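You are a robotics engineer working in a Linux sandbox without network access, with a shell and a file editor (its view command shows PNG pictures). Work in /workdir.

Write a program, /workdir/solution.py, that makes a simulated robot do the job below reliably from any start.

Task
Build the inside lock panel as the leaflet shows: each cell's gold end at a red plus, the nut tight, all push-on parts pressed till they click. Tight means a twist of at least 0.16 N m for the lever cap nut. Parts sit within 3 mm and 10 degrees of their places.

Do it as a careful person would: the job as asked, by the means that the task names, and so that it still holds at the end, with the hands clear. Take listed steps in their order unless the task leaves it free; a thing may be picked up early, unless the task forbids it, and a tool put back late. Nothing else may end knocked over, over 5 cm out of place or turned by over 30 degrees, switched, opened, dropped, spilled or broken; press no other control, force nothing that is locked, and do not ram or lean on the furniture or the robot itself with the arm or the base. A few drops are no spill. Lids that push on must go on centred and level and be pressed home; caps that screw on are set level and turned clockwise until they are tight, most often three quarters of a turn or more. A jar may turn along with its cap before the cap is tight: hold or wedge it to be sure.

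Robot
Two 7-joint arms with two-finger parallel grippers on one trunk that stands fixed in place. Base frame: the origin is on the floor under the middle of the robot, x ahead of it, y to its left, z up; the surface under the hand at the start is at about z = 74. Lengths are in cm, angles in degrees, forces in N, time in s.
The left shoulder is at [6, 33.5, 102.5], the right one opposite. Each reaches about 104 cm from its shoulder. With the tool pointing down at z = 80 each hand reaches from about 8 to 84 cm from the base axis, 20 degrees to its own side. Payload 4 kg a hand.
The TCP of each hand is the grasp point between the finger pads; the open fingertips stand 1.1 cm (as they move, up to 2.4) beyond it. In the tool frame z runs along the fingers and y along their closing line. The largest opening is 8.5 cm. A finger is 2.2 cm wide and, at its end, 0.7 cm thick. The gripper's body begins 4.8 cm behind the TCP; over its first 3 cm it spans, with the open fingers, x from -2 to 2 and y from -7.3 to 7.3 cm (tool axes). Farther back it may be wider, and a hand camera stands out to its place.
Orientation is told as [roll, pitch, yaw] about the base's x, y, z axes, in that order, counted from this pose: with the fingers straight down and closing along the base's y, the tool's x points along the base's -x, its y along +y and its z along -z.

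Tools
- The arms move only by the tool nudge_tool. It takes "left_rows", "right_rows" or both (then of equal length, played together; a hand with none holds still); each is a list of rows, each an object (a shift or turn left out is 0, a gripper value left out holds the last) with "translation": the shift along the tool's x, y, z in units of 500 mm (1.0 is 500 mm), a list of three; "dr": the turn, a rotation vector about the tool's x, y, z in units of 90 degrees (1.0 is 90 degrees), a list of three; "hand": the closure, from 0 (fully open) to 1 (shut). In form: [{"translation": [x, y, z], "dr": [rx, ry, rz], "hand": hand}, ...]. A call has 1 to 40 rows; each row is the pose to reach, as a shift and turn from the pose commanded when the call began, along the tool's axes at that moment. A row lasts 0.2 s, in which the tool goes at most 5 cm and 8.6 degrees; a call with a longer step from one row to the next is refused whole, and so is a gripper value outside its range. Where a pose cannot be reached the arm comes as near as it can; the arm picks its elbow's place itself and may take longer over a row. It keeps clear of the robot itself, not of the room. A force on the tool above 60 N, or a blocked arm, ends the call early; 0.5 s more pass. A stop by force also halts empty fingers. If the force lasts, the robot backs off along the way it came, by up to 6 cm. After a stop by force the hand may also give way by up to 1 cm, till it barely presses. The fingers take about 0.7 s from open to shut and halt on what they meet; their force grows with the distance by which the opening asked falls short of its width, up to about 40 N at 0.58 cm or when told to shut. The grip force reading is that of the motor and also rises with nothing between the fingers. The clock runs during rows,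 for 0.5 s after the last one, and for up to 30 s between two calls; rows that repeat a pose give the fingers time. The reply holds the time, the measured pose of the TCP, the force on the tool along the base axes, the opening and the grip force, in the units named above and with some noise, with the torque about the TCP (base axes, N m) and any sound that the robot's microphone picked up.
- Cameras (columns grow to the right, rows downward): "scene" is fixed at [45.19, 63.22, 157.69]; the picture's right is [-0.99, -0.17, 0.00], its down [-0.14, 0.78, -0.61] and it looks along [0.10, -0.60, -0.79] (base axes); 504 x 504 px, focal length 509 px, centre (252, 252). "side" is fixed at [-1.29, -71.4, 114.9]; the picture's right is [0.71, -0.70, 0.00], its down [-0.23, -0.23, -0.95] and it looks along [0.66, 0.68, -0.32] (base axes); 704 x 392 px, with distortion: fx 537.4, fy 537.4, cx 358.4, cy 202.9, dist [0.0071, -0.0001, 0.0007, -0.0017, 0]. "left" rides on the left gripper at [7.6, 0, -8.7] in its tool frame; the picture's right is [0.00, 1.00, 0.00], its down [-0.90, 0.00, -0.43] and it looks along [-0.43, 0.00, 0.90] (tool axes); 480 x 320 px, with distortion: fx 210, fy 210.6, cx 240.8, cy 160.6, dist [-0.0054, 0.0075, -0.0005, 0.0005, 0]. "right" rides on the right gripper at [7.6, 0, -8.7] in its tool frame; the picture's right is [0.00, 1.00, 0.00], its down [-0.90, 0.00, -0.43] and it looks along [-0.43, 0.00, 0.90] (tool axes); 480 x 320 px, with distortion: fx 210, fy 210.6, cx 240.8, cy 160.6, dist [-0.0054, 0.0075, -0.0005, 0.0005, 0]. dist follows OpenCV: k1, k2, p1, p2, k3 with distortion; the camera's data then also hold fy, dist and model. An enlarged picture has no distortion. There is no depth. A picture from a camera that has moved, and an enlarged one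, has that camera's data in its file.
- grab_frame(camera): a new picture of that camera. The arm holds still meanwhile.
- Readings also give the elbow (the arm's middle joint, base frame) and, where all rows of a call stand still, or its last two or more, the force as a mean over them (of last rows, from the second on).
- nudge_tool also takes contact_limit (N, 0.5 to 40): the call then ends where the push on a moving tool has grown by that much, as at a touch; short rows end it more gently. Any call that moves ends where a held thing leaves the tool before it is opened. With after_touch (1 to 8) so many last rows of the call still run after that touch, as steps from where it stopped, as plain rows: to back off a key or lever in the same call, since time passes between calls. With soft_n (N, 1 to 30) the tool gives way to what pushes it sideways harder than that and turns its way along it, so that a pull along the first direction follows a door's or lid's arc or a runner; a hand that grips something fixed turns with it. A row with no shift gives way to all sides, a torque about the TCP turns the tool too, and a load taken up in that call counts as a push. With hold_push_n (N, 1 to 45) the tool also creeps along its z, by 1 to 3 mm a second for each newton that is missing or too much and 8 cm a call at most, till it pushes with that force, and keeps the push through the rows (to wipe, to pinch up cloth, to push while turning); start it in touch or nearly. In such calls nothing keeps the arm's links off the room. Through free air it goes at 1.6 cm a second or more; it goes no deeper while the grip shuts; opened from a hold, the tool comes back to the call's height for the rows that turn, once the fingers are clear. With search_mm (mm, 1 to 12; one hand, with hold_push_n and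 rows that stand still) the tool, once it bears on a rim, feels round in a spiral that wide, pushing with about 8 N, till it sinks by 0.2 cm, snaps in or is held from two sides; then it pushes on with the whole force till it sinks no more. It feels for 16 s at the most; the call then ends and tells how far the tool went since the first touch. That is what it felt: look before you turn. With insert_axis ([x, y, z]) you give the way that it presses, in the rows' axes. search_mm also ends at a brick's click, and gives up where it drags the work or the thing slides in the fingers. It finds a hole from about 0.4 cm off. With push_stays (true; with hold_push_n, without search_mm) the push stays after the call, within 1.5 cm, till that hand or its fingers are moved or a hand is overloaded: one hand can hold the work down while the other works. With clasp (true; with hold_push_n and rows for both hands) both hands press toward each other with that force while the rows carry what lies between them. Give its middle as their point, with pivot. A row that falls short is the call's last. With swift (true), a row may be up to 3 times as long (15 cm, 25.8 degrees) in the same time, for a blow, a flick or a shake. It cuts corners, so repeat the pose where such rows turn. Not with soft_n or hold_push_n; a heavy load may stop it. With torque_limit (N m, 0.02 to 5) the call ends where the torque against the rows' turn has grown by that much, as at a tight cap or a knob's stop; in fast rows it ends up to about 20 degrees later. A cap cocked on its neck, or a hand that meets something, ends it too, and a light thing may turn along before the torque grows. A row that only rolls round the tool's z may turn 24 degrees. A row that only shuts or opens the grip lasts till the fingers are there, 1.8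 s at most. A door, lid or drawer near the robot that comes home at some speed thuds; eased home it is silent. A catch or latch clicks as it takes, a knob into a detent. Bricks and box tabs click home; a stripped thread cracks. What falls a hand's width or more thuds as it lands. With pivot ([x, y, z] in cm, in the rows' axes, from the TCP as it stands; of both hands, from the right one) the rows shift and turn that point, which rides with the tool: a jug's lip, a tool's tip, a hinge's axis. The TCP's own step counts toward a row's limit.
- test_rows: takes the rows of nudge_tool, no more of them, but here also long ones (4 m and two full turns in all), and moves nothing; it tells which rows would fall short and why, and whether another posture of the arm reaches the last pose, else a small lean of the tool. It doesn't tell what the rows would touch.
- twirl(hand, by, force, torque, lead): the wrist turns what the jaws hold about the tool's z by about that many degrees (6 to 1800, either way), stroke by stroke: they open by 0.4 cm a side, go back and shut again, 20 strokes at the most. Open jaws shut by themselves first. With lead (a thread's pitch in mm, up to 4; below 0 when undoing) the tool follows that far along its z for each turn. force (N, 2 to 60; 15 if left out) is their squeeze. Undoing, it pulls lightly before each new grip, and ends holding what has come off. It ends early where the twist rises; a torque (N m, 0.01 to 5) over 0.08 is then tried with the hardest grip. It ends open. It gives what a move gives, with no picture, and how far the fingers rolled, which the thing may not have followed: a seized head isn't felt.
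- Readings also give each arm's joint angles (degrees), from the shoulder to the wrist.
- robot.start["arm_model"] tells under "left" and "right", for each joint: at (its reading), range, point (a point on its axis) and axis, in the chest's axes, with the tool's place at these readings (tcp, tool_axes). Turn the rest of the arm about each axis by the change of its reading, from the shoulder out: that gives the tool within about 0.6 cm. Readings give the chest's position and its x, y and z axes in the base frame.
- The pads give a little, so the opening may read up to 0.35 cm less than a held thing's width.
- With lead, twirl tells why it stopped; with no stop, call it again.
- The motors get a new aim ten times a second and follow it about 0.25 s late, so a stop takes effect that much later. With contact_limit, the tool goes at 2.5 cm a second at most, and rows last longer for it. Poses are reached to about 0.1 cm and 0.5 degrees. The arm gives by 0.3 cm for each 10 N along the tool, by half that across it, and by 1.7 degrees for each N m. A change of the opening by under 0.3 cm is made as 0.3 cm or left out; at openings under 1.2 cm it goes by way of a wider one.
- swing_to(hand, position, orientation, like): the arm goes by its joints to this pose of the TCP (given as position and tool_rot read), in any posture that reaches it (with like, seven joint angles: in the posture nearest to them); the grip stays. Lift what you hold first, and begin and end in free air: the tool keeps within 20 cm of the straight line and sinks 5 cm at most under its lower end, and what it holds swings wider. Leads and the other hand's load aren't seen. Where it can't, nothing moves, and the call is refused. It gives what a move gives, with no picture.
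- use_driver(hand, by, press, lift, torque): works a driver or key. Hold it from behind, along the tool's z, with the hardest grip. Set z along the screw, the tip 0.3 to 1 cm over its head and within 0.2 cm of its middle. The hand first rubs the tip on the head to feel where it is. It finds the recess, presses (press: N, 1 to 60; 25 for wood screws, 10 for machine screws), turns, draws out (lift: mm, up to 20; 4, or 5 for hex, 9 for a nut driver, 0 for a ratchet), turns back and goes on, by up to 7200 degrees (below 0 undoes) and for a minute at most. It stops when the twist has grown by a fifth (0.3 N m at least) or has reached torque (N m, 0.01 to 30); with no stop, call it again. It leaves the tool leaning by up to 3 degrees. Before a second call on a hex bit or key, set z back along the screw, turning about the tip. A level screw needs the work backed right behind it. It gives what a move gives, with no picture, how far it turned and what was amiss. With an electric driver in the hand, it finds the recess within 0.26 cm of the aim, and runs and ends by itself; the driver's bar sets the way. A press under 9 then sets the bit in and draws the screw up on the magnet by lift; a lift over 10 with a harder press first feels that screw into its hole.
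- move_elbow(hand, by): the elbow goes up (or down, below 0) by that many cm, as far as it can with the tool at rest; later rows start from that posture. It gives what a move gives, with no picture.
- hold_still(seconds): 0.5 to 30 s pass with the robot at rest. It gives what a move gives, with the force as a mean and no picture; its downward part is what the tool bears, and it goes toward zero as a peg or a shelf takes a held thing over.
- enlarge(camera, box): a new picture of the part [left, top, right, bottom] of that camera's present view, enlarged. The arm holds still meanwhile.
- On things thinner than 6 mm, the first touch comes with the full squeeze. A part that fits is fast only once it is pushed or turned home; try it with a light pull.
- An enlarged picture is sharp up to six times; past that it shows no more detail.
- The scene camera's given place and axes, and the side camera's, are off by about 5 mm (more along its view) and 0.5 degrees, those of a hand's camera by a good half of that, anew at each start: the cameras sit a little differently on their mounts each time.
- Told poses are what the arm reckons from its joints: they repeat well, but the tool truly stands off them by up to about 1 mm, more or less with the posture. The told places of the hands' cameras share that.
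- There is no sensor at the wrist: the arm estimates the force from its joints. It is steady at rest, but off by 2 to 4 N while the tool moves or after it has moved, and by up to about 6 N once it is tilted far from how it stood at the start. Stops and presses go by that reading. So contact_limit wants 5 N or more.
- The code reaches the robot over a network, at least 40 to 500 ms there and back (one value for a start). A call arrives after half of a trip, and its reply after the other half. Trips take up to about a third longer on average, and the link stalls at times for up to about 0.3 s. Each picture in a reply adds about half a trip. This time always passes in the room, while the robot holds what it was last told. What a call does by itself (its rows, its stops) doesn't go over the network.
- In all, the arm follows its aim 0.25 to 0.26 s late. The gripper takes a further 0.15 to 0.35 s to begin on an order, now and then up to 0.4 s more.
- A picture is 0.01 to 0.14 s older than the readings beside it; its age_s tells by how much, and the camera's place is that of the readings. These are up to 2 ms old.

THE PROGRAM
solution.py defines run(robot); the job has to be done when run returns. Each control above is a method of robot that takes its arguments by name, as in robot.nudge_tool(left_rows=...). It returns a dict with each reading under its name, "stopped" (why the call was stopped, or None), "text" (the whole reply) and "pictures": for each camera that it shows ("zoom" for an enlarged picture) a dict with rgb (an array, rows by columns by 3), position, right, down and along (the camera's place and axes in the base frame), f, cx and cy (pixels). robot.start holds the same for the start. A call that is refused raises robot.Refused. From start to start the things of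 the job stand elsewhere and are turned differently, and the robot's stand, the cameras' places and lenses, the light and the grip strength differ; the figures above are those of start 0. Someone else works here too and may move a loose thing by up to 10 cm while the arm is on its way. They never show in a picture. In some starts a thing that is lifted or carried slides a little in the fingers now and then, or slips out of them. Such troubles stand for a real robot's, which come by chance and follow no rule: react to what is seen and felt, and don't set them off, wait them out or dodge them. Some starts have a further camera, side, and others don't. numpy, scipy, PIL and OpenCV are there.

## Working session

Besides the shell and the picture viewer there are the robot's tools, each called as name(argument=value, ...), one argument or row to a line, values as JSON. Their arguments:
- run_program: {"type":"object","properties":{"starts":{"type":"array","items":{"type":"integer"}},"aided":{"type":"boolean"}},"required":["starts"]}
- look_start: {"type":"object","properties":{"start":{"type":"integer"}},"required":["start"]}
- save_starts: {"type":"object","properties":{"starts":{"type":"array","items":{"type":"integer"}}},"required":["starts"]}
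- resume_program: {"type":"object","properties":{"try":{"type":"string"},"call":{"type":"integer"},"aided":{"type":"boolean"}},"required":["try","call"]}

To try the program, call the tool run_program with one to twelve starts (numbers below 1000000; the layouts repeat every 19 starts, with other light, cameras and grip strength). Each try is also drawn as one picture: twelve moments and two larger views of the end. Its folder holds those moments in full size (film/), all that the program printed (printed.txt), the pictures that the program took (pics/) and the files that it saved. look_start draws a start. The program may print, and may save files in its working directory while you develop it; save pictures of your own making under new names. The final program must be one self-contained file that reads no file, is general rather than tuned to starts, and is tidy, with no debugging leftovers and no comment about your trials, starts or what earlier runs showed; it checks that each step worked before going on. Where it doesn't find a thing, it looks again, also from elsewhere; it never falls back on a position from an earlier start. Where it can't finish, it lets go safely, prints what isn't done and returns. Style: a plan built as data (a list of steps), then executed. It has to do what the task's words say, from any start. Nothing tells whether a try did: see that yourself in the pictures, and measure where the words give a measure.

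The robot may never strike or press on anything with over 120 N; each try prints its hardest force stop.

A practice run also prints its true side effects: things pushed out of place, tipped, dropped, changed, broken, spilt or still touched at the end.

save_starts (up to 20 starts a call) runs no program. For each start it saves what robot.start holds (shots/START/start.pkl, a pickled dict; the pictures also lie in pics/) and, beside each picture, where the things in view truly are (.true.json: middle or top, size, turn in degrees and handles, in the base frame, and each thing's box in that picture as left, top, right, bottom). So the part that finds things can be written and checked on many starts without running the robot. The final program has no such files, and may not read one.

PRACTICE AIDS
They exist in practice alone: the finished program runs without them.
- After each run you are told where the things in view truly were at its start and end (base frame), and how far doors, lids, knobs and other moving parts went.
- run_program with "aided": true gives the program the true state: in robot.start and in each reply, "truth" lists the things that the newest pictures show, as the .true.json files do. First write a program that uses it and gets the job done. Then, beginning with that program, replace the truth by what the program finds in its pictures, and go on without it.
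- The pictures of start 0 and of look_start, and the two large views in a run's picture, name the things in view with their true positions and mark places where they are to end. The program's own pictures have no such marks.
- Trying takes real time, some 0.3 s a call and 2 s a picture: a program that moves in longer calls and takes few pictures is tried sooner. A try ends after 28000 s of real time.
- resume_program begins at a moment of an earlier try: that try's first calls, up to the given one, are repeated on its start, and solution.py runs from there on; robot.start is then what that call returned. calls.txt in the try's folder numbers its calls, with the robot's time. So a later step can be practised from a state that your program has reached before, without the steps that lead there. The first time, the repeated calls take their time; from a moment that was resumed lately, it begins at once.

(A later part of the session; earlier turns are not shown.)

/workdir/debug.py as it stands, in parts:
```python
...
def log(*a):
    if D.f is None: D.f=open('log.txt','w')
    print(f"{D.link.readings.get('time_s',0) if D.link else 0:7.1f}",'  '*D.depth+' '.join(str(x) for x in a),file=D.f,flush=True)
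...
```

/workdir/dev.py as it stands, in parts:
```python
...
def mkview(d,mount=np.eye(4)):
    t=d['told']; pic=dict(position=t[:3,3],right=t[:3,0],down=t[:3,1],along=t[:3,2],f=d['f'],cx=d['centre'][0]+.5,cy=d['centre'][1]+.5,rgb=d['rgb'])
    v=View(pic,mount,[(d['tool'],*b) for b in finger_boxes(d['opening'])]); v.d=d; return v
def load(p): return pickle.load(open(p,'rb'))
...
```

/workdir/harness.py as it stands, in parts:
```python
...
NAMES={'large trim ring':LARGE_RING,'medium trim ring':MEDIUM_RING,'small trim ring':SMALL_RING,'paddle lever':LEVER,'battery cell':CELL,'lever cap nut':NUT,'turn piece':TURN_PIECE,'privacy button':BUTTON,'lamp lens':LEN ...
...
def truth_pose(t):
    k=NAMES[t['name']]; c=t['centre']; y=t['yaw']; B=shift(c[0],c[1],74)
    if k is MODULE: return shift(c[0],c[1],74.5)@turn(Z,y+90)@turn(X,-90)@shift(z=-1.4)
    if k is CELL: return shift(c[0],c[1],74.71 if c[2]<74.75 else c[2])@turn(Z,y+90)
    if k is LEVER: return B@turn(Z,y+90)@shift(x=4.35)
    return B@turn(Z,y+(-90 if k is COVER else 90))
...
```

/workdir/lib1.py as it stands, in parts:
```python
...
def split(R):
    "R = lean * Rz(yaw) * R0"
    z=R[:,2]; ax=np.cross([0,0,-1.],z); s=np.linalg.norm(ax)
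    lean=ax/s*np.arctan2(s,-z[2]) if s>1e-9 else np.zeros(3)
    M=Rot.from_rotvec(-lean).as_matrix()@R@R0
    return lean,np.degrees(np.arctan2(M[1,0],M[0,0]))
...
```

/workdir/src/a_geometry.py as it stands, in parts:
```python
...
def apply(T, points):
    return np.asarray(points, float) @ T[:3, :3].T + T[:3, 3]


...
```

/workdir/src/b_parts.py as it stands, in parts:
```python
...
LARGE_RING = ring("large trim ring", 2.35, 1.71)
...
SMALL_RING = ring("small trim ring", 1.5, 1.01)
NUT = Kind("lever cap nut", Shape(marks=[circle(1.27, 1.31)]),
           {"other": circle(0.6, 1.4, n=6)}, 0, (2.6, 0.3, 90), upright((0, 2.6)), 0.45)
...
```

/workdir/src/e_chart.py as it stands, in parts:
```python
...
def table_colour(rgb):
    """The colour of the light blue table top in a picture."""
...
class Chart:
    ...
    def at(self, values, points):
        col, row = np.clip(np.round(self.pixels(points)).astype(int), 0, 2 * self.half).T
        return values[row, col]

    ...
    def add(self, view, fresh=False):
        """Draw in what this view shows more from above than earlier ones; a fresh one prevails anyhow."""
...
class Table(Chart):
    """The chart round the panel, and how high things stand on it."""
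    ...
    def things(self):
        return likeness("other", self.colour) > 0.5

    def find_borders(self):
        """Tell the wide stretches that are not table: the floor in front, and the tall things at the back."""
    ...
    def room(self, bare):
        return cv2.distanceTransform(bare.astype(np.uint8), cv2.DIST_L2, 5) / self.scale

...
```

View /workdir/view/a.png

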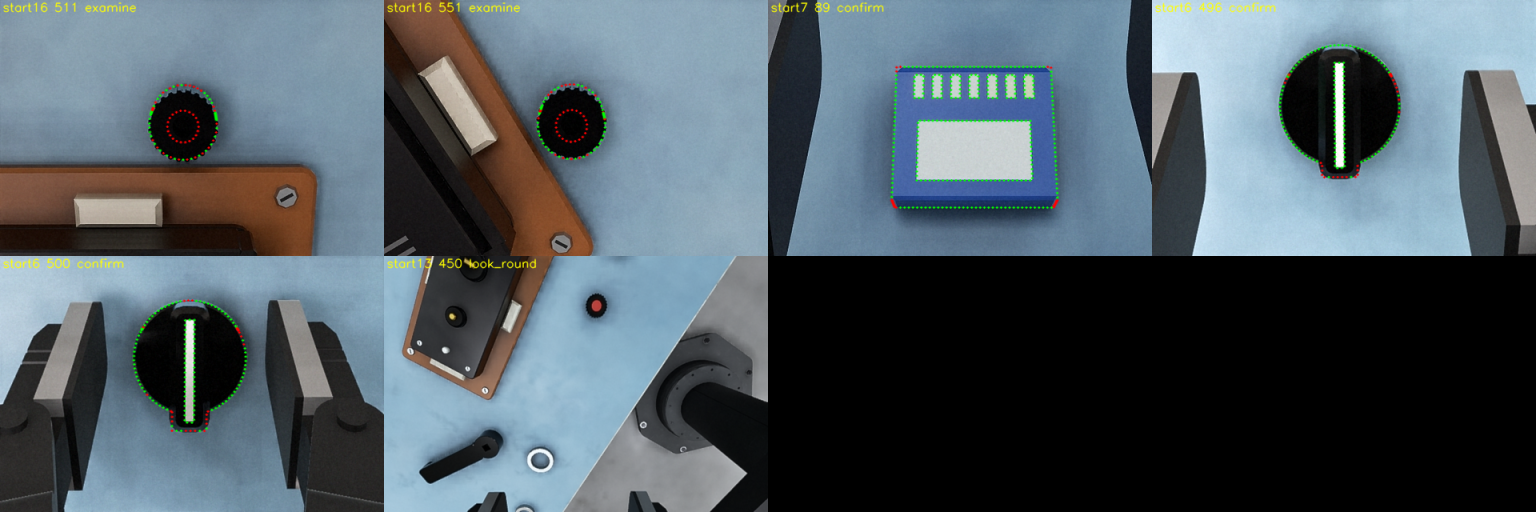

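View /workdir/view/m.png

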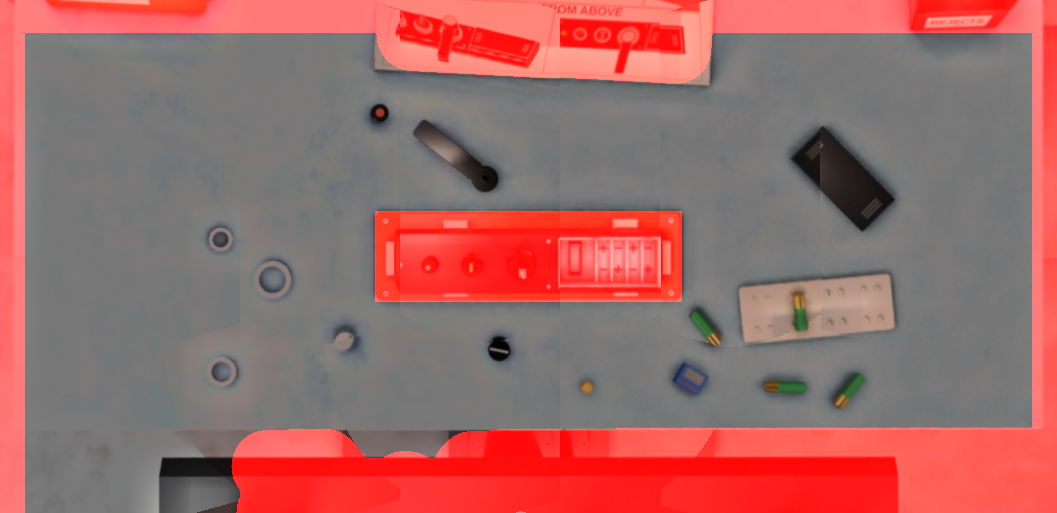

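```bash
cd /workdir && cat > col0.py <<'E'
exec(open('dev.py').read()); exec(open('harness.py').read().split('class H')[0])
import json
def truths(s):
    T={}
    for f in glob.glob(f'shots/{s}/pics/*.true.json')+glob.glob(f'shots/{s}/*.true.json'):
        j=json.load(open(f)); j=j if isinstance(j,list) else j.get('things',j)
        for t in j:
            if t['name'] in NAMES: T[t['name'],tuple(t['centre'])]=t
    return list(T.values())
def chart(d):
    tab=Table(d['panel']); first=min(v['n'] for v in d['views'] if v['tag']=='examine')
    for v in d['views']:
        if v['tag']=='survey' and v['n']<first: tab.add(mkview(v,v['mount']),fresh=True)
    tab.find_borders(); return tab
RUNS={int(r.split('start')[1]):r for r in sorted(glob.glob('runs/01[89]_*')+glob.glob('runs/025_*'))}
if __name__=='__main__':
  for s,run in sorted(RUNS.items()):
    d=load(run+'/data.pkl'); tab=chart(d); out=[]
    L=np.log((tab.colour+.04)/1.04); ch=np.hypot(L[...,0]-L[...,1],L[...,2]-L[...,1]); bare=tab.room(tab.open&~tab.things())>3
    for t in truths(s):
        k=NAMES[t['name']]
        if k in(LARGE_RING,SMALL_RING,NUT):
            p=apply(truth_pose(t),k.probes['other']); out.append(f"{k.name[:5]} {np.median(tab.at(ch,p)):.2f} {np.median(tab.at(L[...,1],p)):+.2f}")
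    tc={a:np.array([np.log(table_colour(v['rgb'].astype(np.float32))) for v in d['views'] if v['arm']==a and v['tag'] in('survey','examine','confirm')]) for a in('left','right')}
    print(s,out,'bare99',np.percentile(ch[bare],[99,99.9]),*[f"{a[0]} b-r {np.percentile(c[:,2]-c[:,0],[0,50,100])} g {np.exp(np.percentile(c[:,1],[0,50,100])).round()}" for a,c in tc.items()])
E
./py col0.py
```

```text
0 ['large 0.23 +0.00', 'small 0.21 +0.06', 'lever 0.20 +0.29'] bare99 [0.03 0.04] l b-r [0.27 0.33 0.41] g [ 99. 159. 187.] r b-r [0.38 0.47 0.57] g [141. 204. 231.]
1 ['large 0.19 +0.23', 'small 0.22 -0.22', 'lever 0.20 +0.29'] bare99 [0.02 0.03] l b-r [0.31 0.37 0.46] g [103. 170. 201.] r b-r [0.33 0.37 0.45] g [116. 168. 202.]
2 ['large 0.21 +0.14', 'small 0.18 +0.14', 'lever 0.26 +0.32'] bare99 [0.02 0.03] l b-r [0.27 0.34 0.41] g [106. 161. 182.] r b-r [0.27 0.31 0.38] g [107. 164. 192.]
3 ['large 0.20 +0.35', 'small 0.20 +0.20', 'lever 0.27 +0.30'] bare99 [0.02 0.03] l b-r [0.31 0.38 0.47] g [102. 168. 195.] r b-r [0.31 0.34 0.41] g [113. 164. 186.]
4 ['large 0.21 +0.19', 'small 0.22 +0.18', 'lever 0.22 +0.20'] bare99 [0.03 0.04] l b-r [0.28 0.36 0.44] g [129. 202. 233.] r b-r [0.32 0.36 0.49] g [ 99. 170. 197.]
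5 ['large 0.21 +0.30', 'small 0.21 +0.32', 'lever 0.21 +0.26'] bare99 [0.02 0.03] l b-r [0.29 0.35 0.42] g [106. 163. 195.] r b-r [0.27 0.32 0.41] g [115. 172. 205.]
6 ['large 0.14 +0.18', 'small 0.12 +0.20', 'lever 0.13 +0.19'] bare99 [0.06 0.09] l b-r [0.2  0.27 0.36] g [109. 188. 227.] r b-r [-0.15  0.18  0.27] g [141. 193. 221.]
7 ['large 0.16 +0.13', 'small 0.20 -0.05', 'lever 0.20 +0.16'] bare99 [0.07 0.1 ] l b-r [0.22 0.24 0.41] g [171. 199. 213.] r b-r [0.3  0.33 0.44] g [110. 160. 178.]
8 ['large 0.19 +0.11', 'small 0.22 +0.16', 'lever 0.27 +0.15'] bare99 [0.03 0.03] l b-r [0.32 0.39 0.43] g [ 99. 155. 175.] r b-r [0.33 0.36 0.42] g [121. 186. 225.]
9 ['large 0.18 +0.37', 'small 0.18 +0.41', 'lever 0.21 +0.39'] bare99 [0.02 0.03] l b-r [0.27 0.31 0.36] g [ 89. 150. 181.] r b-r [0.29 0.31 0.35] g [100. 149. 180.]
10 ['large 0.19 +0.00', 'small 0.19 +0.08', 'lever 0.21 +0.12'] bare99 [0.07 0.09] l b-r [0.24 0.3  0.51] g [122. 197. 218.] r b-r [0.22 0.3  0.42] g [129. 190. 224.]
11 ['large 0.20 +0.19', 'small 0.18 +0.11', 'lever 0.23 +0.29'] bare99 [0.03 0.05] l b-r [0.23 0.32 0.44] g [115. 205. 236.] r b-r [0.31 0.36 0.47] g [119. 166. 186.]
12 ['large 0.17 +0.33', 'small 0.21 +0.35', 'lever 0.21 +0.30'] bare99 [0.03 0.03] l b-r [0.25 0.3  0.4 ] g [ 93. 169. 192.] r b-r [-0.05  0.39  0.46] g [128. 185. 221.]
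13 ['large 0.23 +0.11', 'small 0.19 +0.24', 'lever 0.24 +0.29'] bare99 [0.02 0.03] l b-r [0.31 0.37 0.46] g [116. 171. 216.] r b-r [-0.08  0.35  0.47] g [116. 181. 211.]
14 ['large 0.20 +0.27', 'small 0.20 +0.35', 'lever 0.20 +0.29'] bare99 [0.02 0.03] l b-r [0.31 0.35 0.41] g [103. 149. 181.] r b-r [0.3  0.33 0.37] g [112. 159. 185.]
15 ['large 0.16 +0.18', 'small 0.17 +0.26', 'lever 0.17 +0.21'] bare99 [0.02 0.03] l b-r [0.21 0.26 0.3 ] g [132. 191. 229.] r b-r [0.35 0.38 0.41] g [110. 159. 186.]
16 ['large 0.18 +0.31', 'small 0.20 +0.26', 'lever 0.22 +0.02'] bare99 [0.02 0.03] l b-r [0.28 0.32 0.39] g [129. 177. 200.] r b-r [0.24 0.27 0.33] g [111. 169. 207.]
17 ['large 0.13 +0.24', 'small 0.14 +0.16', 'lever 0.20 +0.12'] bare99 [0.03 0.06] l b-r [0.27 0.36 0.44] g [101. 160. 196.] r b-r [0.15 0.21 0.3 ] g [131. 211. 229.]
18 ['large 0.10 +0.05', 'small 0.11 +0.05', 'lever 0.14 +0.06'] bare99 [0.07 0.1 ] l b-r [0.   0.25 0.4 ] g [147. 239. 256.] r b-r [-0.02  0.29  0.42] g [143. 210. 243.]
```

```bash
cd /workdir && ls && wc -l src/*.py debug.py && cat src/a_geometry.py src/b_parts.py
```

```text
ba0.py
ba1.py
cal.pkl
ch0.py
chv.py
col0.py
collect.py
debug.py
dev.py
dims.py
exp.py
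harness.py
ins0.py
lay0.py
lib0.py
lib1.py
mk.sh
mont.py
nut0.py
pan.json
pan0.py
pan1.py
parts0.py
pics
pr.sh
py
rec0.py
rt0.py
runs
shapes0.py
shots
show_truth.py
sm.py
solution.py
src
start0
sw0.py
t_fit.py
tri.py
view
vw.py
  127 src/a_geometry.py
  106 src/b_parts.py
  204 src/c_fit.py
  186 src/d_arm.py
  200 src/e_chart.py
  101 src/f_route.py
  371 src/g_work.py
   50 src/h_plan.py
   81 debug.py
 1426 total
"""Build the inside lock panel: radio module, cells, cover, trim rings, controls, lever and nut.

Lengths are in cm, angles in degrees, forces in N. A pose is a 4 x 4 matrix.
"""
import itertools
import math
from dataclasses import dataclass, field

import cv2
import numpy as np
from scipy.spatial.transform import Rotation

X, Y, Z = np.eye(3)


class Trouble(Exception):
    """A step did not work."""


# ---------------------------------------------------------------- geometry

def turn(axis, degrees):
    T = np.eye(4)
    T[:3, :3] = Rotation.from_rotvec(np.asarray(axis, float) * degrees, degrees=True).as_matrix()
    return T


def shift(x=0.0, y=0.0, z=0.0):
    T = np.eye(4)
    T[:3, 3] = x, y, z
    return T


def twist(v):
    """The pose of a shift v[:3] and a rotation vector v[3:]."""
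    return shift(*v[:3]) @ turn(v[3:], 1.0)


def inverse(T):
    out = np.eye(4)
    out[:3, :3] = T[:3, :3].T
    out[:3, 3] = -T[:3, :3].T @ T[:3, 3]
    return out


def about(point, T):
    """The motion T, with its turn made about the point."""
    return shift(*point) @ T @ shift(*-point)


def apply(T, points):
    return np.asarray(points, float) @ T[:3, :3].T + T[:3, 3]


def rotvec(T):
    return Rotation.from_matrix(T[:3, :3]).as_rotvec(degrees=True)


def angle(a, b):
    return np.degrees(np.arctan2(np.linalg.norm(np.cross(a, b)), np.dot(a, b)))


def heading(v):
    return np.degrees(np.arctan2(v[1], v[0]))


def wrap(degrees):
    return (degrees + 180.0) % 360.0 - 180.0


def distance(A, B):
    return float(np.linalg.norm(A[:3, 3] - B[:3, 3]))


def turn_between(A, B):
    return float(np.linalg.norm(rotvec(inverse(A) @ B)))


def circle(r, z, x=0.0, y=0.0, n=36):
    a = np.arange(n) * 2 * np.pi / n
    return np.stack([x + r * np.cos(a), y + r * np.sin(a), np.full(n, z)], 1)


def rectangle(half_x, half_y, z, x=0.0, y=0.0):
    return np.array([(x + i * half_x, y + j * half_y, z) for i, j in ((1, -1), (1, 1), (-1, 1), (-1, -1))])


def cross_mark(long, short, z, x, y):
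    arm = np.array([(long, -short, 0.0), (long, short, 0.0), (short, short, 0.0)])
    return np.vstack([apply(shift(x, y, z) @ turn(Z, a), arm) for a in (0, 90, 180, 270)])


def lathe(*profile, x=0.0, y=0.0):
    """The corners of a round solid with the given (radius, height) profile."""
    return np.vstack([circle(r, z, x, y) for r, z in profile])


def stack(*loops):
    return np.vstack(loops)


def lattice(low, high, step):
    """Points that fill a box."""
    return np.array(list(itertools.product(*(np.linspace(a, b, math.ceil((b - a) / step) + 1) for a, b in zip(low, high)))))


@dataclass
class Shape:
    """What a camera sees of a thing: outlines of convex solids, and flat anticlockwise marks."""
    solids: list = field(default_factory=list)
    marks: list = field(default_factory=list)

    @property
    def corners(self):
        return np.vstack(self.solids + self.marks)

    @property
    def box(self):
        return self.corners.min(0), self.corners.max(0)

    @property
    def middle(self):
        return np.mean(self.box, axis=0)

    @property
    def size(self):
        return np.ptp(self.corners, axis=0).max()


# ---------------------------------------------------------------- the panel and its parts
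# The panel's frame lies on the table under the middle of the shell, with y toward the lamp.
# A part's frame lies under its middle as it is fitted; a cell's lies on its axis, with x toward the gold end.

TABLE_HEIGHT, LOOSE_HEIGHT = 74.0, 2.8
SOCKET, BAY, SPINDLE, BLADE, PIN, LAMP = -5.8, -9.6, 1.2, 6.8, 11.6, 15.1
SLOTS = [-14.64 + 1.81 * i for i in range(4)]
SIGN_X, SIGN_Z = 1.3, 1.87
FRONT = turn(X, 90)
LYING = turn(X, -90)

# Boxes (low, high) that enclose the finished panel on its board.
PANEL_BLOCKS = [((-5.6, -19.1, 0), (5.6, 19.1, 0.9)), ((-4.7, -18.0, 0), (4.7, 18.0, 2.2)),
                ((-3.6, -16.9, 0), (3.6, 16.9, 4.9)), ((-1.7, -0.5, 0), (1.7, 13.0, 8.2))]
BAY_LEDGE = rectangle(2.886, 6.465, 3.17, y=BAY)


def panel_shape(polarity):
    """The panel's clear marks, with each slot's plus on the given side of x."""
    marks = [circle(0.24, 3.57, x, y) for x in (-2.6, 2.6) for y in (-2.0, 15.8)]
    marks += [rectangle(0.43, 0.125, 4.8, y=BLADE), circle(0.22, 4.8, y=PIN), circle(0.3, 3.83, y=LAMP)]
    for side, y in zip(polarity, SLOTS):
        marks += [cross_mark(0.55, 0.15, SIGN_Z, side * SIGN_X, y), rectangle(0.125, 0.45, SIGN_Z, -side * SIGN_X, y)]
    return Shape(marks=marks)


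@dataclass(eq=False)
class Kind:
    """A kind of thing.

    probes: points on it, by the colour that they have.
    period: the turn about z after which it looks the same, 0 if it is round.
    grip: how it is held for fitting: its width there, the fingertips' height, and the fingers' turn from closing along y.
    rests: the poses in which it lies on the table, each with the (turn, width) pairs that the fingers can take it by.
    sure: the share of its edges that a picture must confirm.
    """
    name: str
    shape: Shape
    probes: dict
    period: int
    grip: tuple = ()
    rests: list = field(default_factory=lambda: [(np.eye(4), [])])
    sure: float = 0.58

    def ways_to_lie(self, step=None):
        """Its rests with its middle over the origin, in turns fine enough to recognise it by."""
        centred = [shift(*-apply(rest, self.shape.middle)[:2]) @ rest for rest, _ in self.rests]
        yaws = np.arange(0, self.period or 1, step or min(15, 60 / self.shape.size))
        return [turn(Z, yaw) @ rest for rest in centred for yaw in yaws]

    def twins(self, T):
        """The poses that can't be told from T."""
        return [T @ turn(Z, yaw) for yaw in range(0, 360, self.period or 20)]


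def upright(*sides):
    return [(np.eye(4), list(sides))]


def ring(name, outer, inner):
    return Kind(name, Shape(marks=[circle(outer - 0.05, 0.8), circle(inner, 0.8)]),
                {"other": circle((outer + inner) / 2, 0.8, n=8)}, 0, (2 * outer, 0.2, 90), upright((0, 2 * outer)), 0.72)


BOARD = Kind("board", Shape(marks=[rectangle(5.5, 19.0, 0.6)]),
             {"brown": [(x, y, 0.8) for x in (-4.9, 4.9) for y in (-17, -14, -4, 0, 4, 14, 17)],
              "other": rectangle(4.5, 18.3, 0.8), "table": stack(rectangle(4.5, 21.5, 0), rectangle(0, 23, 0))}, 180)
LARGE_RING = ring("large trim ring", 2.35, 1.71)
MEDIUM_RING = ring("medium trim ring", 1.85, 1.31)
SMALL_RING = ring("small trim ring", 1.5, 1.01)
NUT = Kind("lever cap nut", Shape(marks=[circle(1.27, 1.31)]),
           {"other": circle(0.6, 1.4, n=6)}, 0, (2.6, 0.3, 90), upright((0, 2.6)), 0.45)
LENS = Kind("lamp lens", Shape([lathe((0.69, 0), (0.69, 1.1), (0.55, 1.3))], [circle(0.55, 1.3)]),
            {"orange": circle(0.3, 1.0, n=4)}, 0, (1.4, 0.3, 90), upright((0, 1.4)))
BUTTON = Kind("privacy button", Shape([lathe((1.11, 0), (1.11, 1.49), (0.95, 1.6))], [circle(0.51, 1.61)]),
              {"red": circle(0.2, 1.6, n=4)}, 0, (2.3, 0.4, 90), upright((0, 2.3)), 0.5)
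TURN_PIECE = Kind(
    "turn piece",
    Shape([lathe((1.37, 0), (1.37, 0.62)), stack(rectangle(1.33, 0.38, 0.7), rectangle(1.33, 0.38, 2.03))],
          [rectangle(1.12, 0.1, 2.11)]),
    {"other": rectangle(0.3, 0.8, 0.7)}, 180, (0.85, 0.95, 0), upright((0, 2.8), (45, 2.8), (90, 2.8), (135, 2.8)), 0.66)
LEVER = Kind(
    "paddle lever",
    Shape([lathe((1.58, 0), (1.58, 2.32)),
           stack(rectangle(4.62, 1.17, 1.53, x=-5.62), rectangle(4.62, 1.17, 2.29, x=-5.62)),
           stack(rectangle(0.5, 1.17, 0.08, x=-9.73), rectangle(0.5, 1.17, 1.6, x=-9.73))],
          [rectangle(0.43, 0.43, 2.4)]),
    {"other": [(x, 0, 2.3) for x in (1, -1.5, -3.5, -5.5, -7.5, -9.5)]}, 360, (3.2, 0.5, 0), upright((0, 3.2)))
COVER = Kind(
    "cell bay cover",
    Shape([stack(rectangle(2.89, 6.39, 0), rectangle(2.89, 6.39, 1.19))],
          [rectangle(1.31, 0.09, 1.3, y=side * y) for side in (1, -1) for y in (4.71, 5.11, 5.51)]),
    {"dark": stack(rectangle(2.2, 5.6, 1.3), rectangle(2.2, 2.0, 1.3))}, 180, (5.8, 0.45, 90), upright((90, 5.8)))
MODULE = Kind(
    "radio module",
    Shape([stack(rectangle(1.7, 0.5, 0.02), rectangle(1.7, 0.5, 2.79))],
          [apply(FRONT, rectangle(1.2, 0.61, 0.5, y=1.8))]
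          + [apply(FRONT, rectangle(0.1, 0.25, 0.5, x=0.4 * k, y=0.45)) for k in range(-3, 4)]),
    {"blue": [(x, -0.2, z) for x in (-1.45, 1.45) for z in (1.0, 2.5)]}, 360, (1.0, 1.6, 0),
    [(shift(z=0.5) @ LYING @ shift(z=-1.4), [(90, 3.4), (0, 2.8)]), (np.eye(4), [(0, 1.0), (90, 3.4)])])
CELL = Kind(
    "cell", Shape([apply(turn(Y, 90), lathe((0.65, -2.45), (0.7, -2.4), (0.7, 2.4), (0.65, 2.45)))]),
    {"green": lattice((-2, -0.4, 0.6), (-1.2, 0.4, 0.6), 0.4), "gold": lattice((1.2, -0.4, 0.6), (2, 0.4, 0.6), 0.4)}, 360,
    (1.42, -0.3, 0), [(shift(z=0.71), [(0, 1.42), (90, 5.0)])])
```

```bash
cd /workdir && cat src/c_fit.py src/d_arm.py
```

```text
# ---------------------------------------------------------------- fitting shapes to pictures

class View:
    """An undistorted picture with its camera, and the boxes (pose, low, high) that hide things in it."""

    def __init__(self, picture, mount, blockers=(), offset=0.0):
        axes = np.stack([picture["right"], picture["down"], picture["along"]], 1)
        self.told = shift(*np.add(picture["position"], offset))
        self.told[:3, :3] = Rotation.from_matrix(axes).as_matrix()
        self.pose = self.told @ mount
        self.f = picture["f"]
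        self.centre = np.array([picture["cx"], picture["cy"]]) - 0.5
        self.rgb = np.ascontiguousarray(picture["rgb"]).astype(np.float32)
        self.soft = cv2.GaussianBlur(self.rgb, (0, 0), 0.9)
        self.blockers = list(blockers)

    @property
    def eye(self):
        return self.pose[:3, 3]

    def project(self, points, pose=None):
        local = apply(inverse(self.pose if pose is None else pose), points)
        return self.centre + self.f * local[..., :2] / np.maximum(local[..., 2:], 1e-3)

    def scale(self, point):
        """Pixels for each cm at this point."""
        return self.f / max(apply(inverse(self.pose), point)[2], 1e-3)

    def colours(self, uv):
        uv = np.asarray(uv, np.float32)
        return cv2.remap(self.soft, uv[..., 0], uv[..., 1], cv2.INTER_LINEAR, borderMode=cv2.BORDER_REPLICATE)

    def shows(self, points, border=3):
        uv = self.project(points)
        seen = np.all((uv >= border) & (uv < np.array(self.rgb.shape[1::-1]) - border - 1), axis=-1)
        for T, low, high in self.blockers:
            eye = apply(inverse(T), self.eye)
            ray = apply(inverse(T), points) - eye
            ray[np.abs(ray) < 1e-9] = 1e-9
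            a, b = (np.asarray(low) - eye) / ray, (np.asarray(high) - eye) / ray
            enter, leave = np.minimum(a, b).max(-1), np.maximum(a, b).min(-1)
            seen &= (enter > leave) | (enter > 1.0) | (leave < 0.0)
        return seen


def along_loop(loop, step):
    """Evenly spaced points on a closed polygon, and its direction at them."""
    edges = np.roll(loop, -1, 0) - loop
    lengths = np.linalg.norm(edges, axis=1) + 1e-9
    ends = np.cumsum(lengths)
    n = max(8, int(ends[-1] / step))
    s = (np.arange(n) + 0.5) * ends[-1] / n
    i = np.searchsorted(ends, s)
    directions = edges[i] / lengths[i, None]
    return loop[i] + directions * (s - ends[i] + lengths[i])[:, None], directions


def edges_of(shape, T, view):
    """The shape's visible edge points: in its own frame, in the picture, and their normals there."""
    step = 5.0 / view.scale(T[:3, 3])
    eye = apply(inverse(T), view.eye)
    hulls, samples = [], []
    for solid in shape.solids:
        uv = view.project(apply(T, solid)).astype(np.float32)
        order = cv2.convexHull(uv, returnPoints=False).ravel()
        hulls.append(uv[order])
        samples.append(along_loop(solid[order], step))
    for i, (points, directions) in enumerate(samples):
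        uv = view.project(apply(T, points))
        outer = np.ones(len(points), bool)
        for hull in hulls[:i] + hulls[i + 1:]:
            side = np.roll(hull, -1, 0) - hull
            to = uv[:, None] - hull
            outer &= np.any(side[:, 0] * to[..., 1] - side[:, 1] * to[..., 0] < 0, axis=1)
        samples[i] = points[outer], directions[outer]
    for mark in shape.marks:
        if angle(np.cross(mark, np.roll(mark, -1, 0)).sum(0), eye - mark[0]) < 80:
            samples.append(along_loop(mark, step))
    points = np.vstack([np.zeros((0, 3))] + [p for p, _ in samples])
    directions = np.vstack([np.zeros((0, 3))] + [d for _, d in samples])
    seen = view.shows(apply(T, points))
    points, directions = points[seen], directions[seen]
    uv = view.project(apply(T, points))
    tangent = view.project(apply(T, points + 0.01 * directions)) - uv
    tangent /= np.linalg.norm(tangent, axis=1, keepdims=True) + 1e-12
    return points, uv, tangent[:, ::-1] * (1, -1)


def match_edges(shape, T, view, reach):
    """For each edge point, the picture's best edge within `reach` pixels along the normal."""
    points, uv, normals = edges_of(shape, T, view)
    if not len(points):
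        return points, uv, normals, np.zeros(0), np.zeros(0)
    s = np.arange(-reach - 1.5, reach + 1.6, 0.5)
    profile = view.colours(uv[:, None] + s[:, None] * normals[:, None])
    slope = np.linalg.norm(profile[:, 4:] - profile[:, :-4], axis=2) / 2
    s = s[2:-2]
    peak = (slope[:, 1:-1] >= slope[:, :-2]) & (slope[:, 1:-1] > slope[:, 2:])
    worth = peak * np.sqrt(slope[:, 1:-1]) * np.exp(-0.5 * (s[1:-1] / (0.8 * reach)) ** 2)
    i, rows = worth.argmax(1) + 1, np.arange(len(points))
    before, top, after = slope[rows, i - 1], slope[rows, i], slope[rows, i + 1]
    offset = s[i] + 0.25 * np.clip((before - after) / np.minimum(before - 2 * top + after, -1e-6), -1, 1)
    weight = peak[rows, i - 1] * np.clip((top - 2.5) / 8.0, 0.0, 1.0)
    return points, uv + offset[:, None] * normals, normals, weight, offset


def confirmed(shape, T, views):
    """For each visible edge point of the shape, whether its picture has an edge there."""
    good = []
    for view in views:
        *_, weight, offset = match_edges(shape, T, view, 3.0)
        good.append((weight > 0.2) & (np.abs(offset) < max(1.2, 0.03 * view.scale(T[:3, 3]))))
    return np.concatenate(good)


def agreement(shape, T, views):
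    good = confirmed(shape, T, views)
    return float(good.sum() / max(len(good), 25))


def adjust(shape, views, arrange, spread, seeds=None):
    """The values v, each near 0 within its spread, for which the poses arrange(v, view) fit the pictures best."""
    spread = np.asarray(spread, float)
    free, v = np.flatnonzero(spread), np.zeros(len(spread))
    for round_, reach in enumerate((6, 6, 4, 3, 2.5, 2.5)):
        normal_matrix = np.diag(1.0 / spread[free] ** 2)
        gradient = -v[free] / spread[free] ** 2
        for i, view in enumerate(views):
            now = arrange(v, view)
            near = seeds[i] if seeds and round_ == 0 else now
            points, found, normals, weight, offset = match_edges(shape, near, view, reach)
            base = view.project(apply(now, points))
            moved = [view.project(apply(arrange(v + 0.01 * np.eye(len(v))[k], view), points)) for k in free]
            J = np.stack([((m - base) * normals).sum(1) / 0.01 for m in moved], 1)
            weight = weight / (1.0 + (offset / (0.45 * reach)) ** 2) ** 2 / 4.0
            normal_matrix += J.T @ (J * weight[:, None])
            gradient += J.T @ (weight * ((found - base) * normals).sum(1))
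        v[free] += np.linalg.solve(normal_matrix, gradient)
    return v


def refine(shape, T, views, spread, frame=None, seeds=None):
    """Fit the pose to the pictures' edges. `spread` is the doubt in the six freedoms of `frame`."""
    frame = shift(*T[:3, 3]) if frame is None else frame
    local = inverse(frame) @ T
    return frame @ twist(adjust(shape, views, lambda v, _: frame @ twist(v) @ local, spread, seeds)) @ local


def calibrate(shape, T, views):
    """From views of a fixed thing: its pose, and how the camera sits off its told place."""
    def arrange(v, view):
        return view.pose @ inverse(view.told @ twist(v[6:])) @ T @ twist(v[:6])

    seeds = [search(shape, [T], view, 1.5)[0] for view in views]
    v = adjust(shape, views, arrange, (1, 1, 1, 0.1, 0.1, 2) + (0.4,) * 6, seeds)
    return T @ twist(v[:6]), twist(v[6:])


def edge_maps(view, shrink):
    """Edge strength for twelve directions, in a shrunken picture."""
    small = cv2.resize(view.soft, None, fx=1 / shrink, fy=1 / shrink, interpolation=cv2.INTER_AREA)
    gx, gy = cv2.Sobel(small, -1, 1, 0) / 8, cv2.Sobel(small, -1, 0, 1) / 8
    size = np.sqrt((gx ** 2 + gy ** 2).sum(2)) + 1e-6
    maps = []
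    for a in (np.arange(12) * np.pi / 12).tolist():
        across = np.linalg.norm(gx * math.cos(a) + gy * math.sin(a), axis=2)
        maps.append((across / size) ** 6 * size / (size + 10.0))
    return np.array(maps)


def direction_bins(normals):
    return np.round(np.arctan2(normals[:, 1], normals[:, 0]) * 12 / np.pi).astype(int) % 12


def slid_sum(maps, uv, reach):
    """The sum of each map at its spot, for all shifts of the spots by up to reach = (columns, rows)."""
    size = 2 * np.asarray(reach) + 1
    total = np.zeros(size[::-1], np.float32)
    for values, corner in zip(maps, np.round(uv).astype(int) - reach):
        low, high = np.maximum(corner, 0), np.minimum(corner + size, values.shape[::-1])
        if np.all(high > low):
            (a, b), (c, d) = low - corner, high - corner
            total[b:d, a:c] += values[low[1]:high[1], low[0]:high[0]]
    return total


def search(shape, guesses, view, span, axes=(X, Y)):
    """Slide each guess by up to `span` along two axes; the poses, best first."""
    maps = edge_maps(view, 2)
    r = int(np.ceil(span * view.scale(guesses[0][:3, 3]) / 2))
    results = []
    for T in guesses:
        points, uv, normals = edges_of(shape, T, view)
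        if len(points) < 8:
            results.append((0.0, T))
            continue
        score = slid_sum([maps[b] for b in direction_bins(normals)], uv / 2 - 0.25, (r, r))
        row, col = np.unravel_index(score.argmax(), score.shape)
        middle = apply(T, points.mean(0))
        J = np.stack([view.project(middle + a * 0.1) - view.project(middle) for a in axes], 1) / 0.1
        step = np.linalg.solve(J, 2 * np.array([col - r, row - r])) @ np.array(axes)
        results.append((score.max() / (len(points) + 20), shift(*step) @ T))
    return [T for _, T in sorted(results, key=lambda result: -result[0])]

# ---------------------------------------------------------------- the arms

DOWN = turn(Y, 180)
EYE = np.array([7.6, 0.0, -8.7])
CAMERA = shift(*EYE) @ turn(Y, -25.5) @ turn(Z, 90)
SIGHT = turn(Y, -10)[:3, 2]
FULL_OPENING = 8.5


def tip_length(opening):
    """How far the fingertips stand beyond the TCP."""
    return float(np.interp(opening, (0, 1.5, 3, 4.5, 6, 7.25, 8.5), (2.39, 2.41, 2.34, 2.16, 1.88, 1.54, 1.09)))


def finger_boxes(opening):
    """Boxes (low, high) in the tool frame that enclose the fingers and their links."""
    tip, gap = tip_length(opening), opening / 2
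    right = [((-1.15, gap - 0.03, tip - 3.9), (1.15, gap + 0.8, tip + 0.05)),
             ((-0.85, gap + 0.6, tip - 3.9), (0.85, gap + 1.55, tip - 0.5)),
             ((-2.0, min(gap, 2.0), -9.0), (2.0, 7.3, tip - 3.6))]
    return right + [((lo[0], -hi[1], lo[2]), (hi[0], -lo[1], hi[2])) for lo, hi in right]


def hand_points(opening):
    """Points in the tool frame that fill the fingers, the camera and the wrist."""
    boxes = finger_boxes(opening) + [((2, -3, -14), (10.5, 3, -6.7)), ((-4.5, -4.5, -27), (4.5, 4.5, -9))]
    return np.vstack([lattice(low, high, min(np.subtract(high, low).min(), 4.5) / 1.5) for low, high in boxes])


def tool_pose(position, yaw, lean=(0.0, 0.0, 0.0)):
    return shift(*position) @ turn(lean, 1.0) @ turn(Z, yaw) @ DOWN


class Link:
    """The robot, and its newest readings."""

    def __init__(self, robot):
        self.robot, self.readings, self.clicked = robot, robot.start, False

    def call(self, control, **arguments):
        try:
            reply = getattr(self.robot, control)(**arguments)
        except self.robot.Refused as refusal:
            raise Trouble(f"{control} was refused: {refusal}") from None
        if "time_s" in reply:
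            self.readings = reply
        heard = " ".join(line for line in reply["text"].splitlines() if line.startswith("heard"))
        self.clicked |= "snap" in heard or "click" in heard
        return reply


class Arm:
    def __init__(self, link, name):
        self.link, self.name = link, name
        self.side = 1 if name == "left" else -1
        start = link.robot.start
        model = start["arm_model"][name]
        shoulder, elbow, wrist = (np.array(model["point"][i]) for i in (1, 3, 5))
        self.shoulder = np.array(start["chest position"]) + shoulder @ np.array(start["chest axes"])
        self.upper, self.fore = np.linalg.norm(elbow - shoulder), np.linalg.norm(wrist - elbow)
        self.hand = np.linalg.norm(model["tcp"] - wrist)
        self.rest = tool_pose((32, self.side * 52, 104), self.side * 110)
        self.mount, self.offset = np.eye(4), np.zeros(3)
        self.load = None

    def reading(self, what):
        return self.link.readings[f"{self.name}_{what}"]

    @property
    def pose(self):
        roll, pitch, yaw = self.reading("tool_rot")
        return shift(*self.offset + self.reading("position")) @ turn(Z, yaw) @ turn(Y, pitch) @ turn(X, roll) @ DOWN

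    @property
    def yaw(self):
        return heading((self.pose @ DOWN)[:3, 0])

    @property
    def opening(self):
        return self.reading("grip_width")

    def posture(self, T):
        """The spare reach at this pose, and the joint angles that take it with the elbow up."""
        z = T[:3, 2]
        line = T[:3, 3] - self.hand * z - self.shoulder
        span = np.linalg.norm(line)
        line /= span
        up = Z - line[2] * line
        ahead = min((span ** 2 + self.upper ** 2 - self.fore ** 2) / (2 * span), self.upper)
        upper = ahead * line + np.sqrt(self.upper ** 2 - ahead ** 2) * up / np.linalg.norm(up)
        fore = (span * line - upper) / self.fore
        hinge = np.array([-line[1], line[0], 0.0]) / np.hypot(line[0], line[1])
        lift = heading((upper[2], np.cross(Z, upper) @ hinge))
        swivel = heading((z @ np.cross(hinge, fore), z @ hinge))
        joints = (-self.side * heading(line), lift, 0.0, angle(upper, fore),
                  self.side * swivel, angle(fore, z), -self.side * heading(fore @ T[:3, :3]))
        return min(self.upper + self.fore - span, span - 27.0), joints

    def arc(self, start, goal):
        """Poses on the way that the joints take from one pose to another."""
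        for base, lift, _, elbow, swivel, bend, roll in np.linspace(self.posture(start)[1], self.posture(goal)[1], 25):
            yield (shift(*self.shoulder) @ turn(Z, -self.side * base) @ turn(Y, lift) @ shift(z=self.upper)
                   @ turn(Y, elbow) @ shift(z=self.fore) @ turn(Z, self.side * swivel) @ turn(Y, bend)
                   @ turn(Z, 180 + self.side * roll) @ shift(z=self.hand))

    def ease(self, T):
        """How well the arm can take this pose: above 0 it can, and 1 is at ease."""
        spare, (*_, swivel, bend, roll) = self.posture(T)
        off_trunk = apply(T, -self.hand * Z)[0] - 20.0
        return min((spare - 1.0) / 5.0, off_trunk / 6.0, (111.0 - bend) / 12.0, (bend - 15.0) / 15.0,
                   (160.0 - max(abs(swivel), abs(roll))) / 30.0, (30.0 + self.side * T[1, 3]) / 12.0, 1.0)

    def raised(self, T, height):
        """The pose lifted to at least this height, and drawn in where that is out of reach."""
        T = shift(z=max(0.0, height - T[2, 3])) @ T
        while self.posture(T)[0] < 0.8 and np.linalg.norm((T[:3, 3] - self.shoulder)[:2]) > 50:
            T = shift(*0.3 * np.cross(self.outward(T[:3, 3]), Z)) @ T
        return T

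    def outward(self, point):
        """The axis about which the tool leans to point away from the shoulder."""
        return turn(Z, heading(point - self.shoulder) - 90)[:3, 0]

    def viewpoints(self, target, span, yaws, lean=(0.0, 0.0, 0.0)):
        """Poses within reach from which the camera sees the target `span` away, the most upright first."""
        for extra in (0, 8, 16, 24, 32):
            for yaw in yaws:
                T = tool_pose((0, 0, 0), yaw, lean + extra * self.outward(target))
                T = shift(*(target - apply(T, EYE + span * SIGHT))) @ T
                if self.ease(T) > 0.15:
                    yield T

    def line(self, goal, step):
        """Poses on the straight way to the goal."""
        start = self.pose
        swing = rotvec(inverse(start) @ goal)
        n = max(1, int(np.ceil(max(distance(start, goal) / step, np.linalg.norm(swing) / 7.0))))
        return [shift(*t * (goal - start)[:3, 3]) @ start @ turn(swing, t) for t in np.arange(1, n + 1) / n]

    def rows(self, poses):
        steps = [inverse(self.pose) @ T for T in poses]
        return [{"translation": (S[:3, 3] / 50).tolist(), "dr": (rotvec(S) / 90).tolist()} for S in steps]

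    def nudge(self, rows, **options):
        return self.link.call("nudge_tool", **{f"{self.name}_rows": rows}, **options)

    def move(self, goal, step=3.5, **options):
        """Go straight to the goal; tells why the move was stopped, or None."""
        poses = self.line(goal, max(step, distance(self.pose, goal) / 38))
        return self.nudge(self.rows(poses + poses[-1:]), **options)["stopped"]

    def settle(self, goal):
        """Take up what is left of the way to the goal."""
        for _ in range(3):
            if distance(self.pose, goal) < 0.03 and turn_between(self.pose, goal) < 0.3:
                return
            if self.move(goal):
                raise Trouble("the hand was stopped on its way")

    def push(self, force, **options):
        return self.nudge([{}] * 6, hold_push_n=force, **options)

    def swing(self, goal):
        orientation = Rotation.from_matrix((goal @ DOWN)[:3, :3]).as_euler("xyz", degrees=True)
        return self.link.call("swing_to", hand=self.name, position=(goal[:3, 3] - self.offset).tolist(),
                              orientation=orientation.tolist(), like=list(map(float, self.posture(goal)[1])))["stopped"]

    def grip(self, opening):
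        self.nudge([{"hand": float(np.clip(1 - opening / FULL_OPENING, 0, 1))}] * 2)

    def picture(self, box):
        picture = self.link.call("enlarge", camera=self.name, box=[int(v) for v in box])["pictures"]["zoom"]
        return View(picture, self.mount, [(self.pose, *b) for b in finger_boxes(self.opening)], self.offset)

    def look(self, points, margin=0.8):
        """An enlarged picture that shows these points with a margin round them."""
        full = self.link.robot.start["pictures"][self.name]
        local = apply(inverse(self.pose @ CAMERA), np.atleast_2d(points))
        uv = np.array([full["cx"], full["cy"]]) + full["f"] * local[:, :2] / np.maximum(local[:, 2:], 1.0)
        frame = np.array(full["rgb"].shape[1::-1], float)
        need = np.ptp(uv, axis=0) + 2 * margin * full["f"] / max(local[:, 2].min(), 1.0)
        size = frame * np.clip((need / frame).max(), 1 / 6, 1)
        corner = np.clip((uv.min(0) + uv.max(0) - size) / 2, 0, frame - size)
        return self.picture(np.round([*corner, *(corner + size)]))
```

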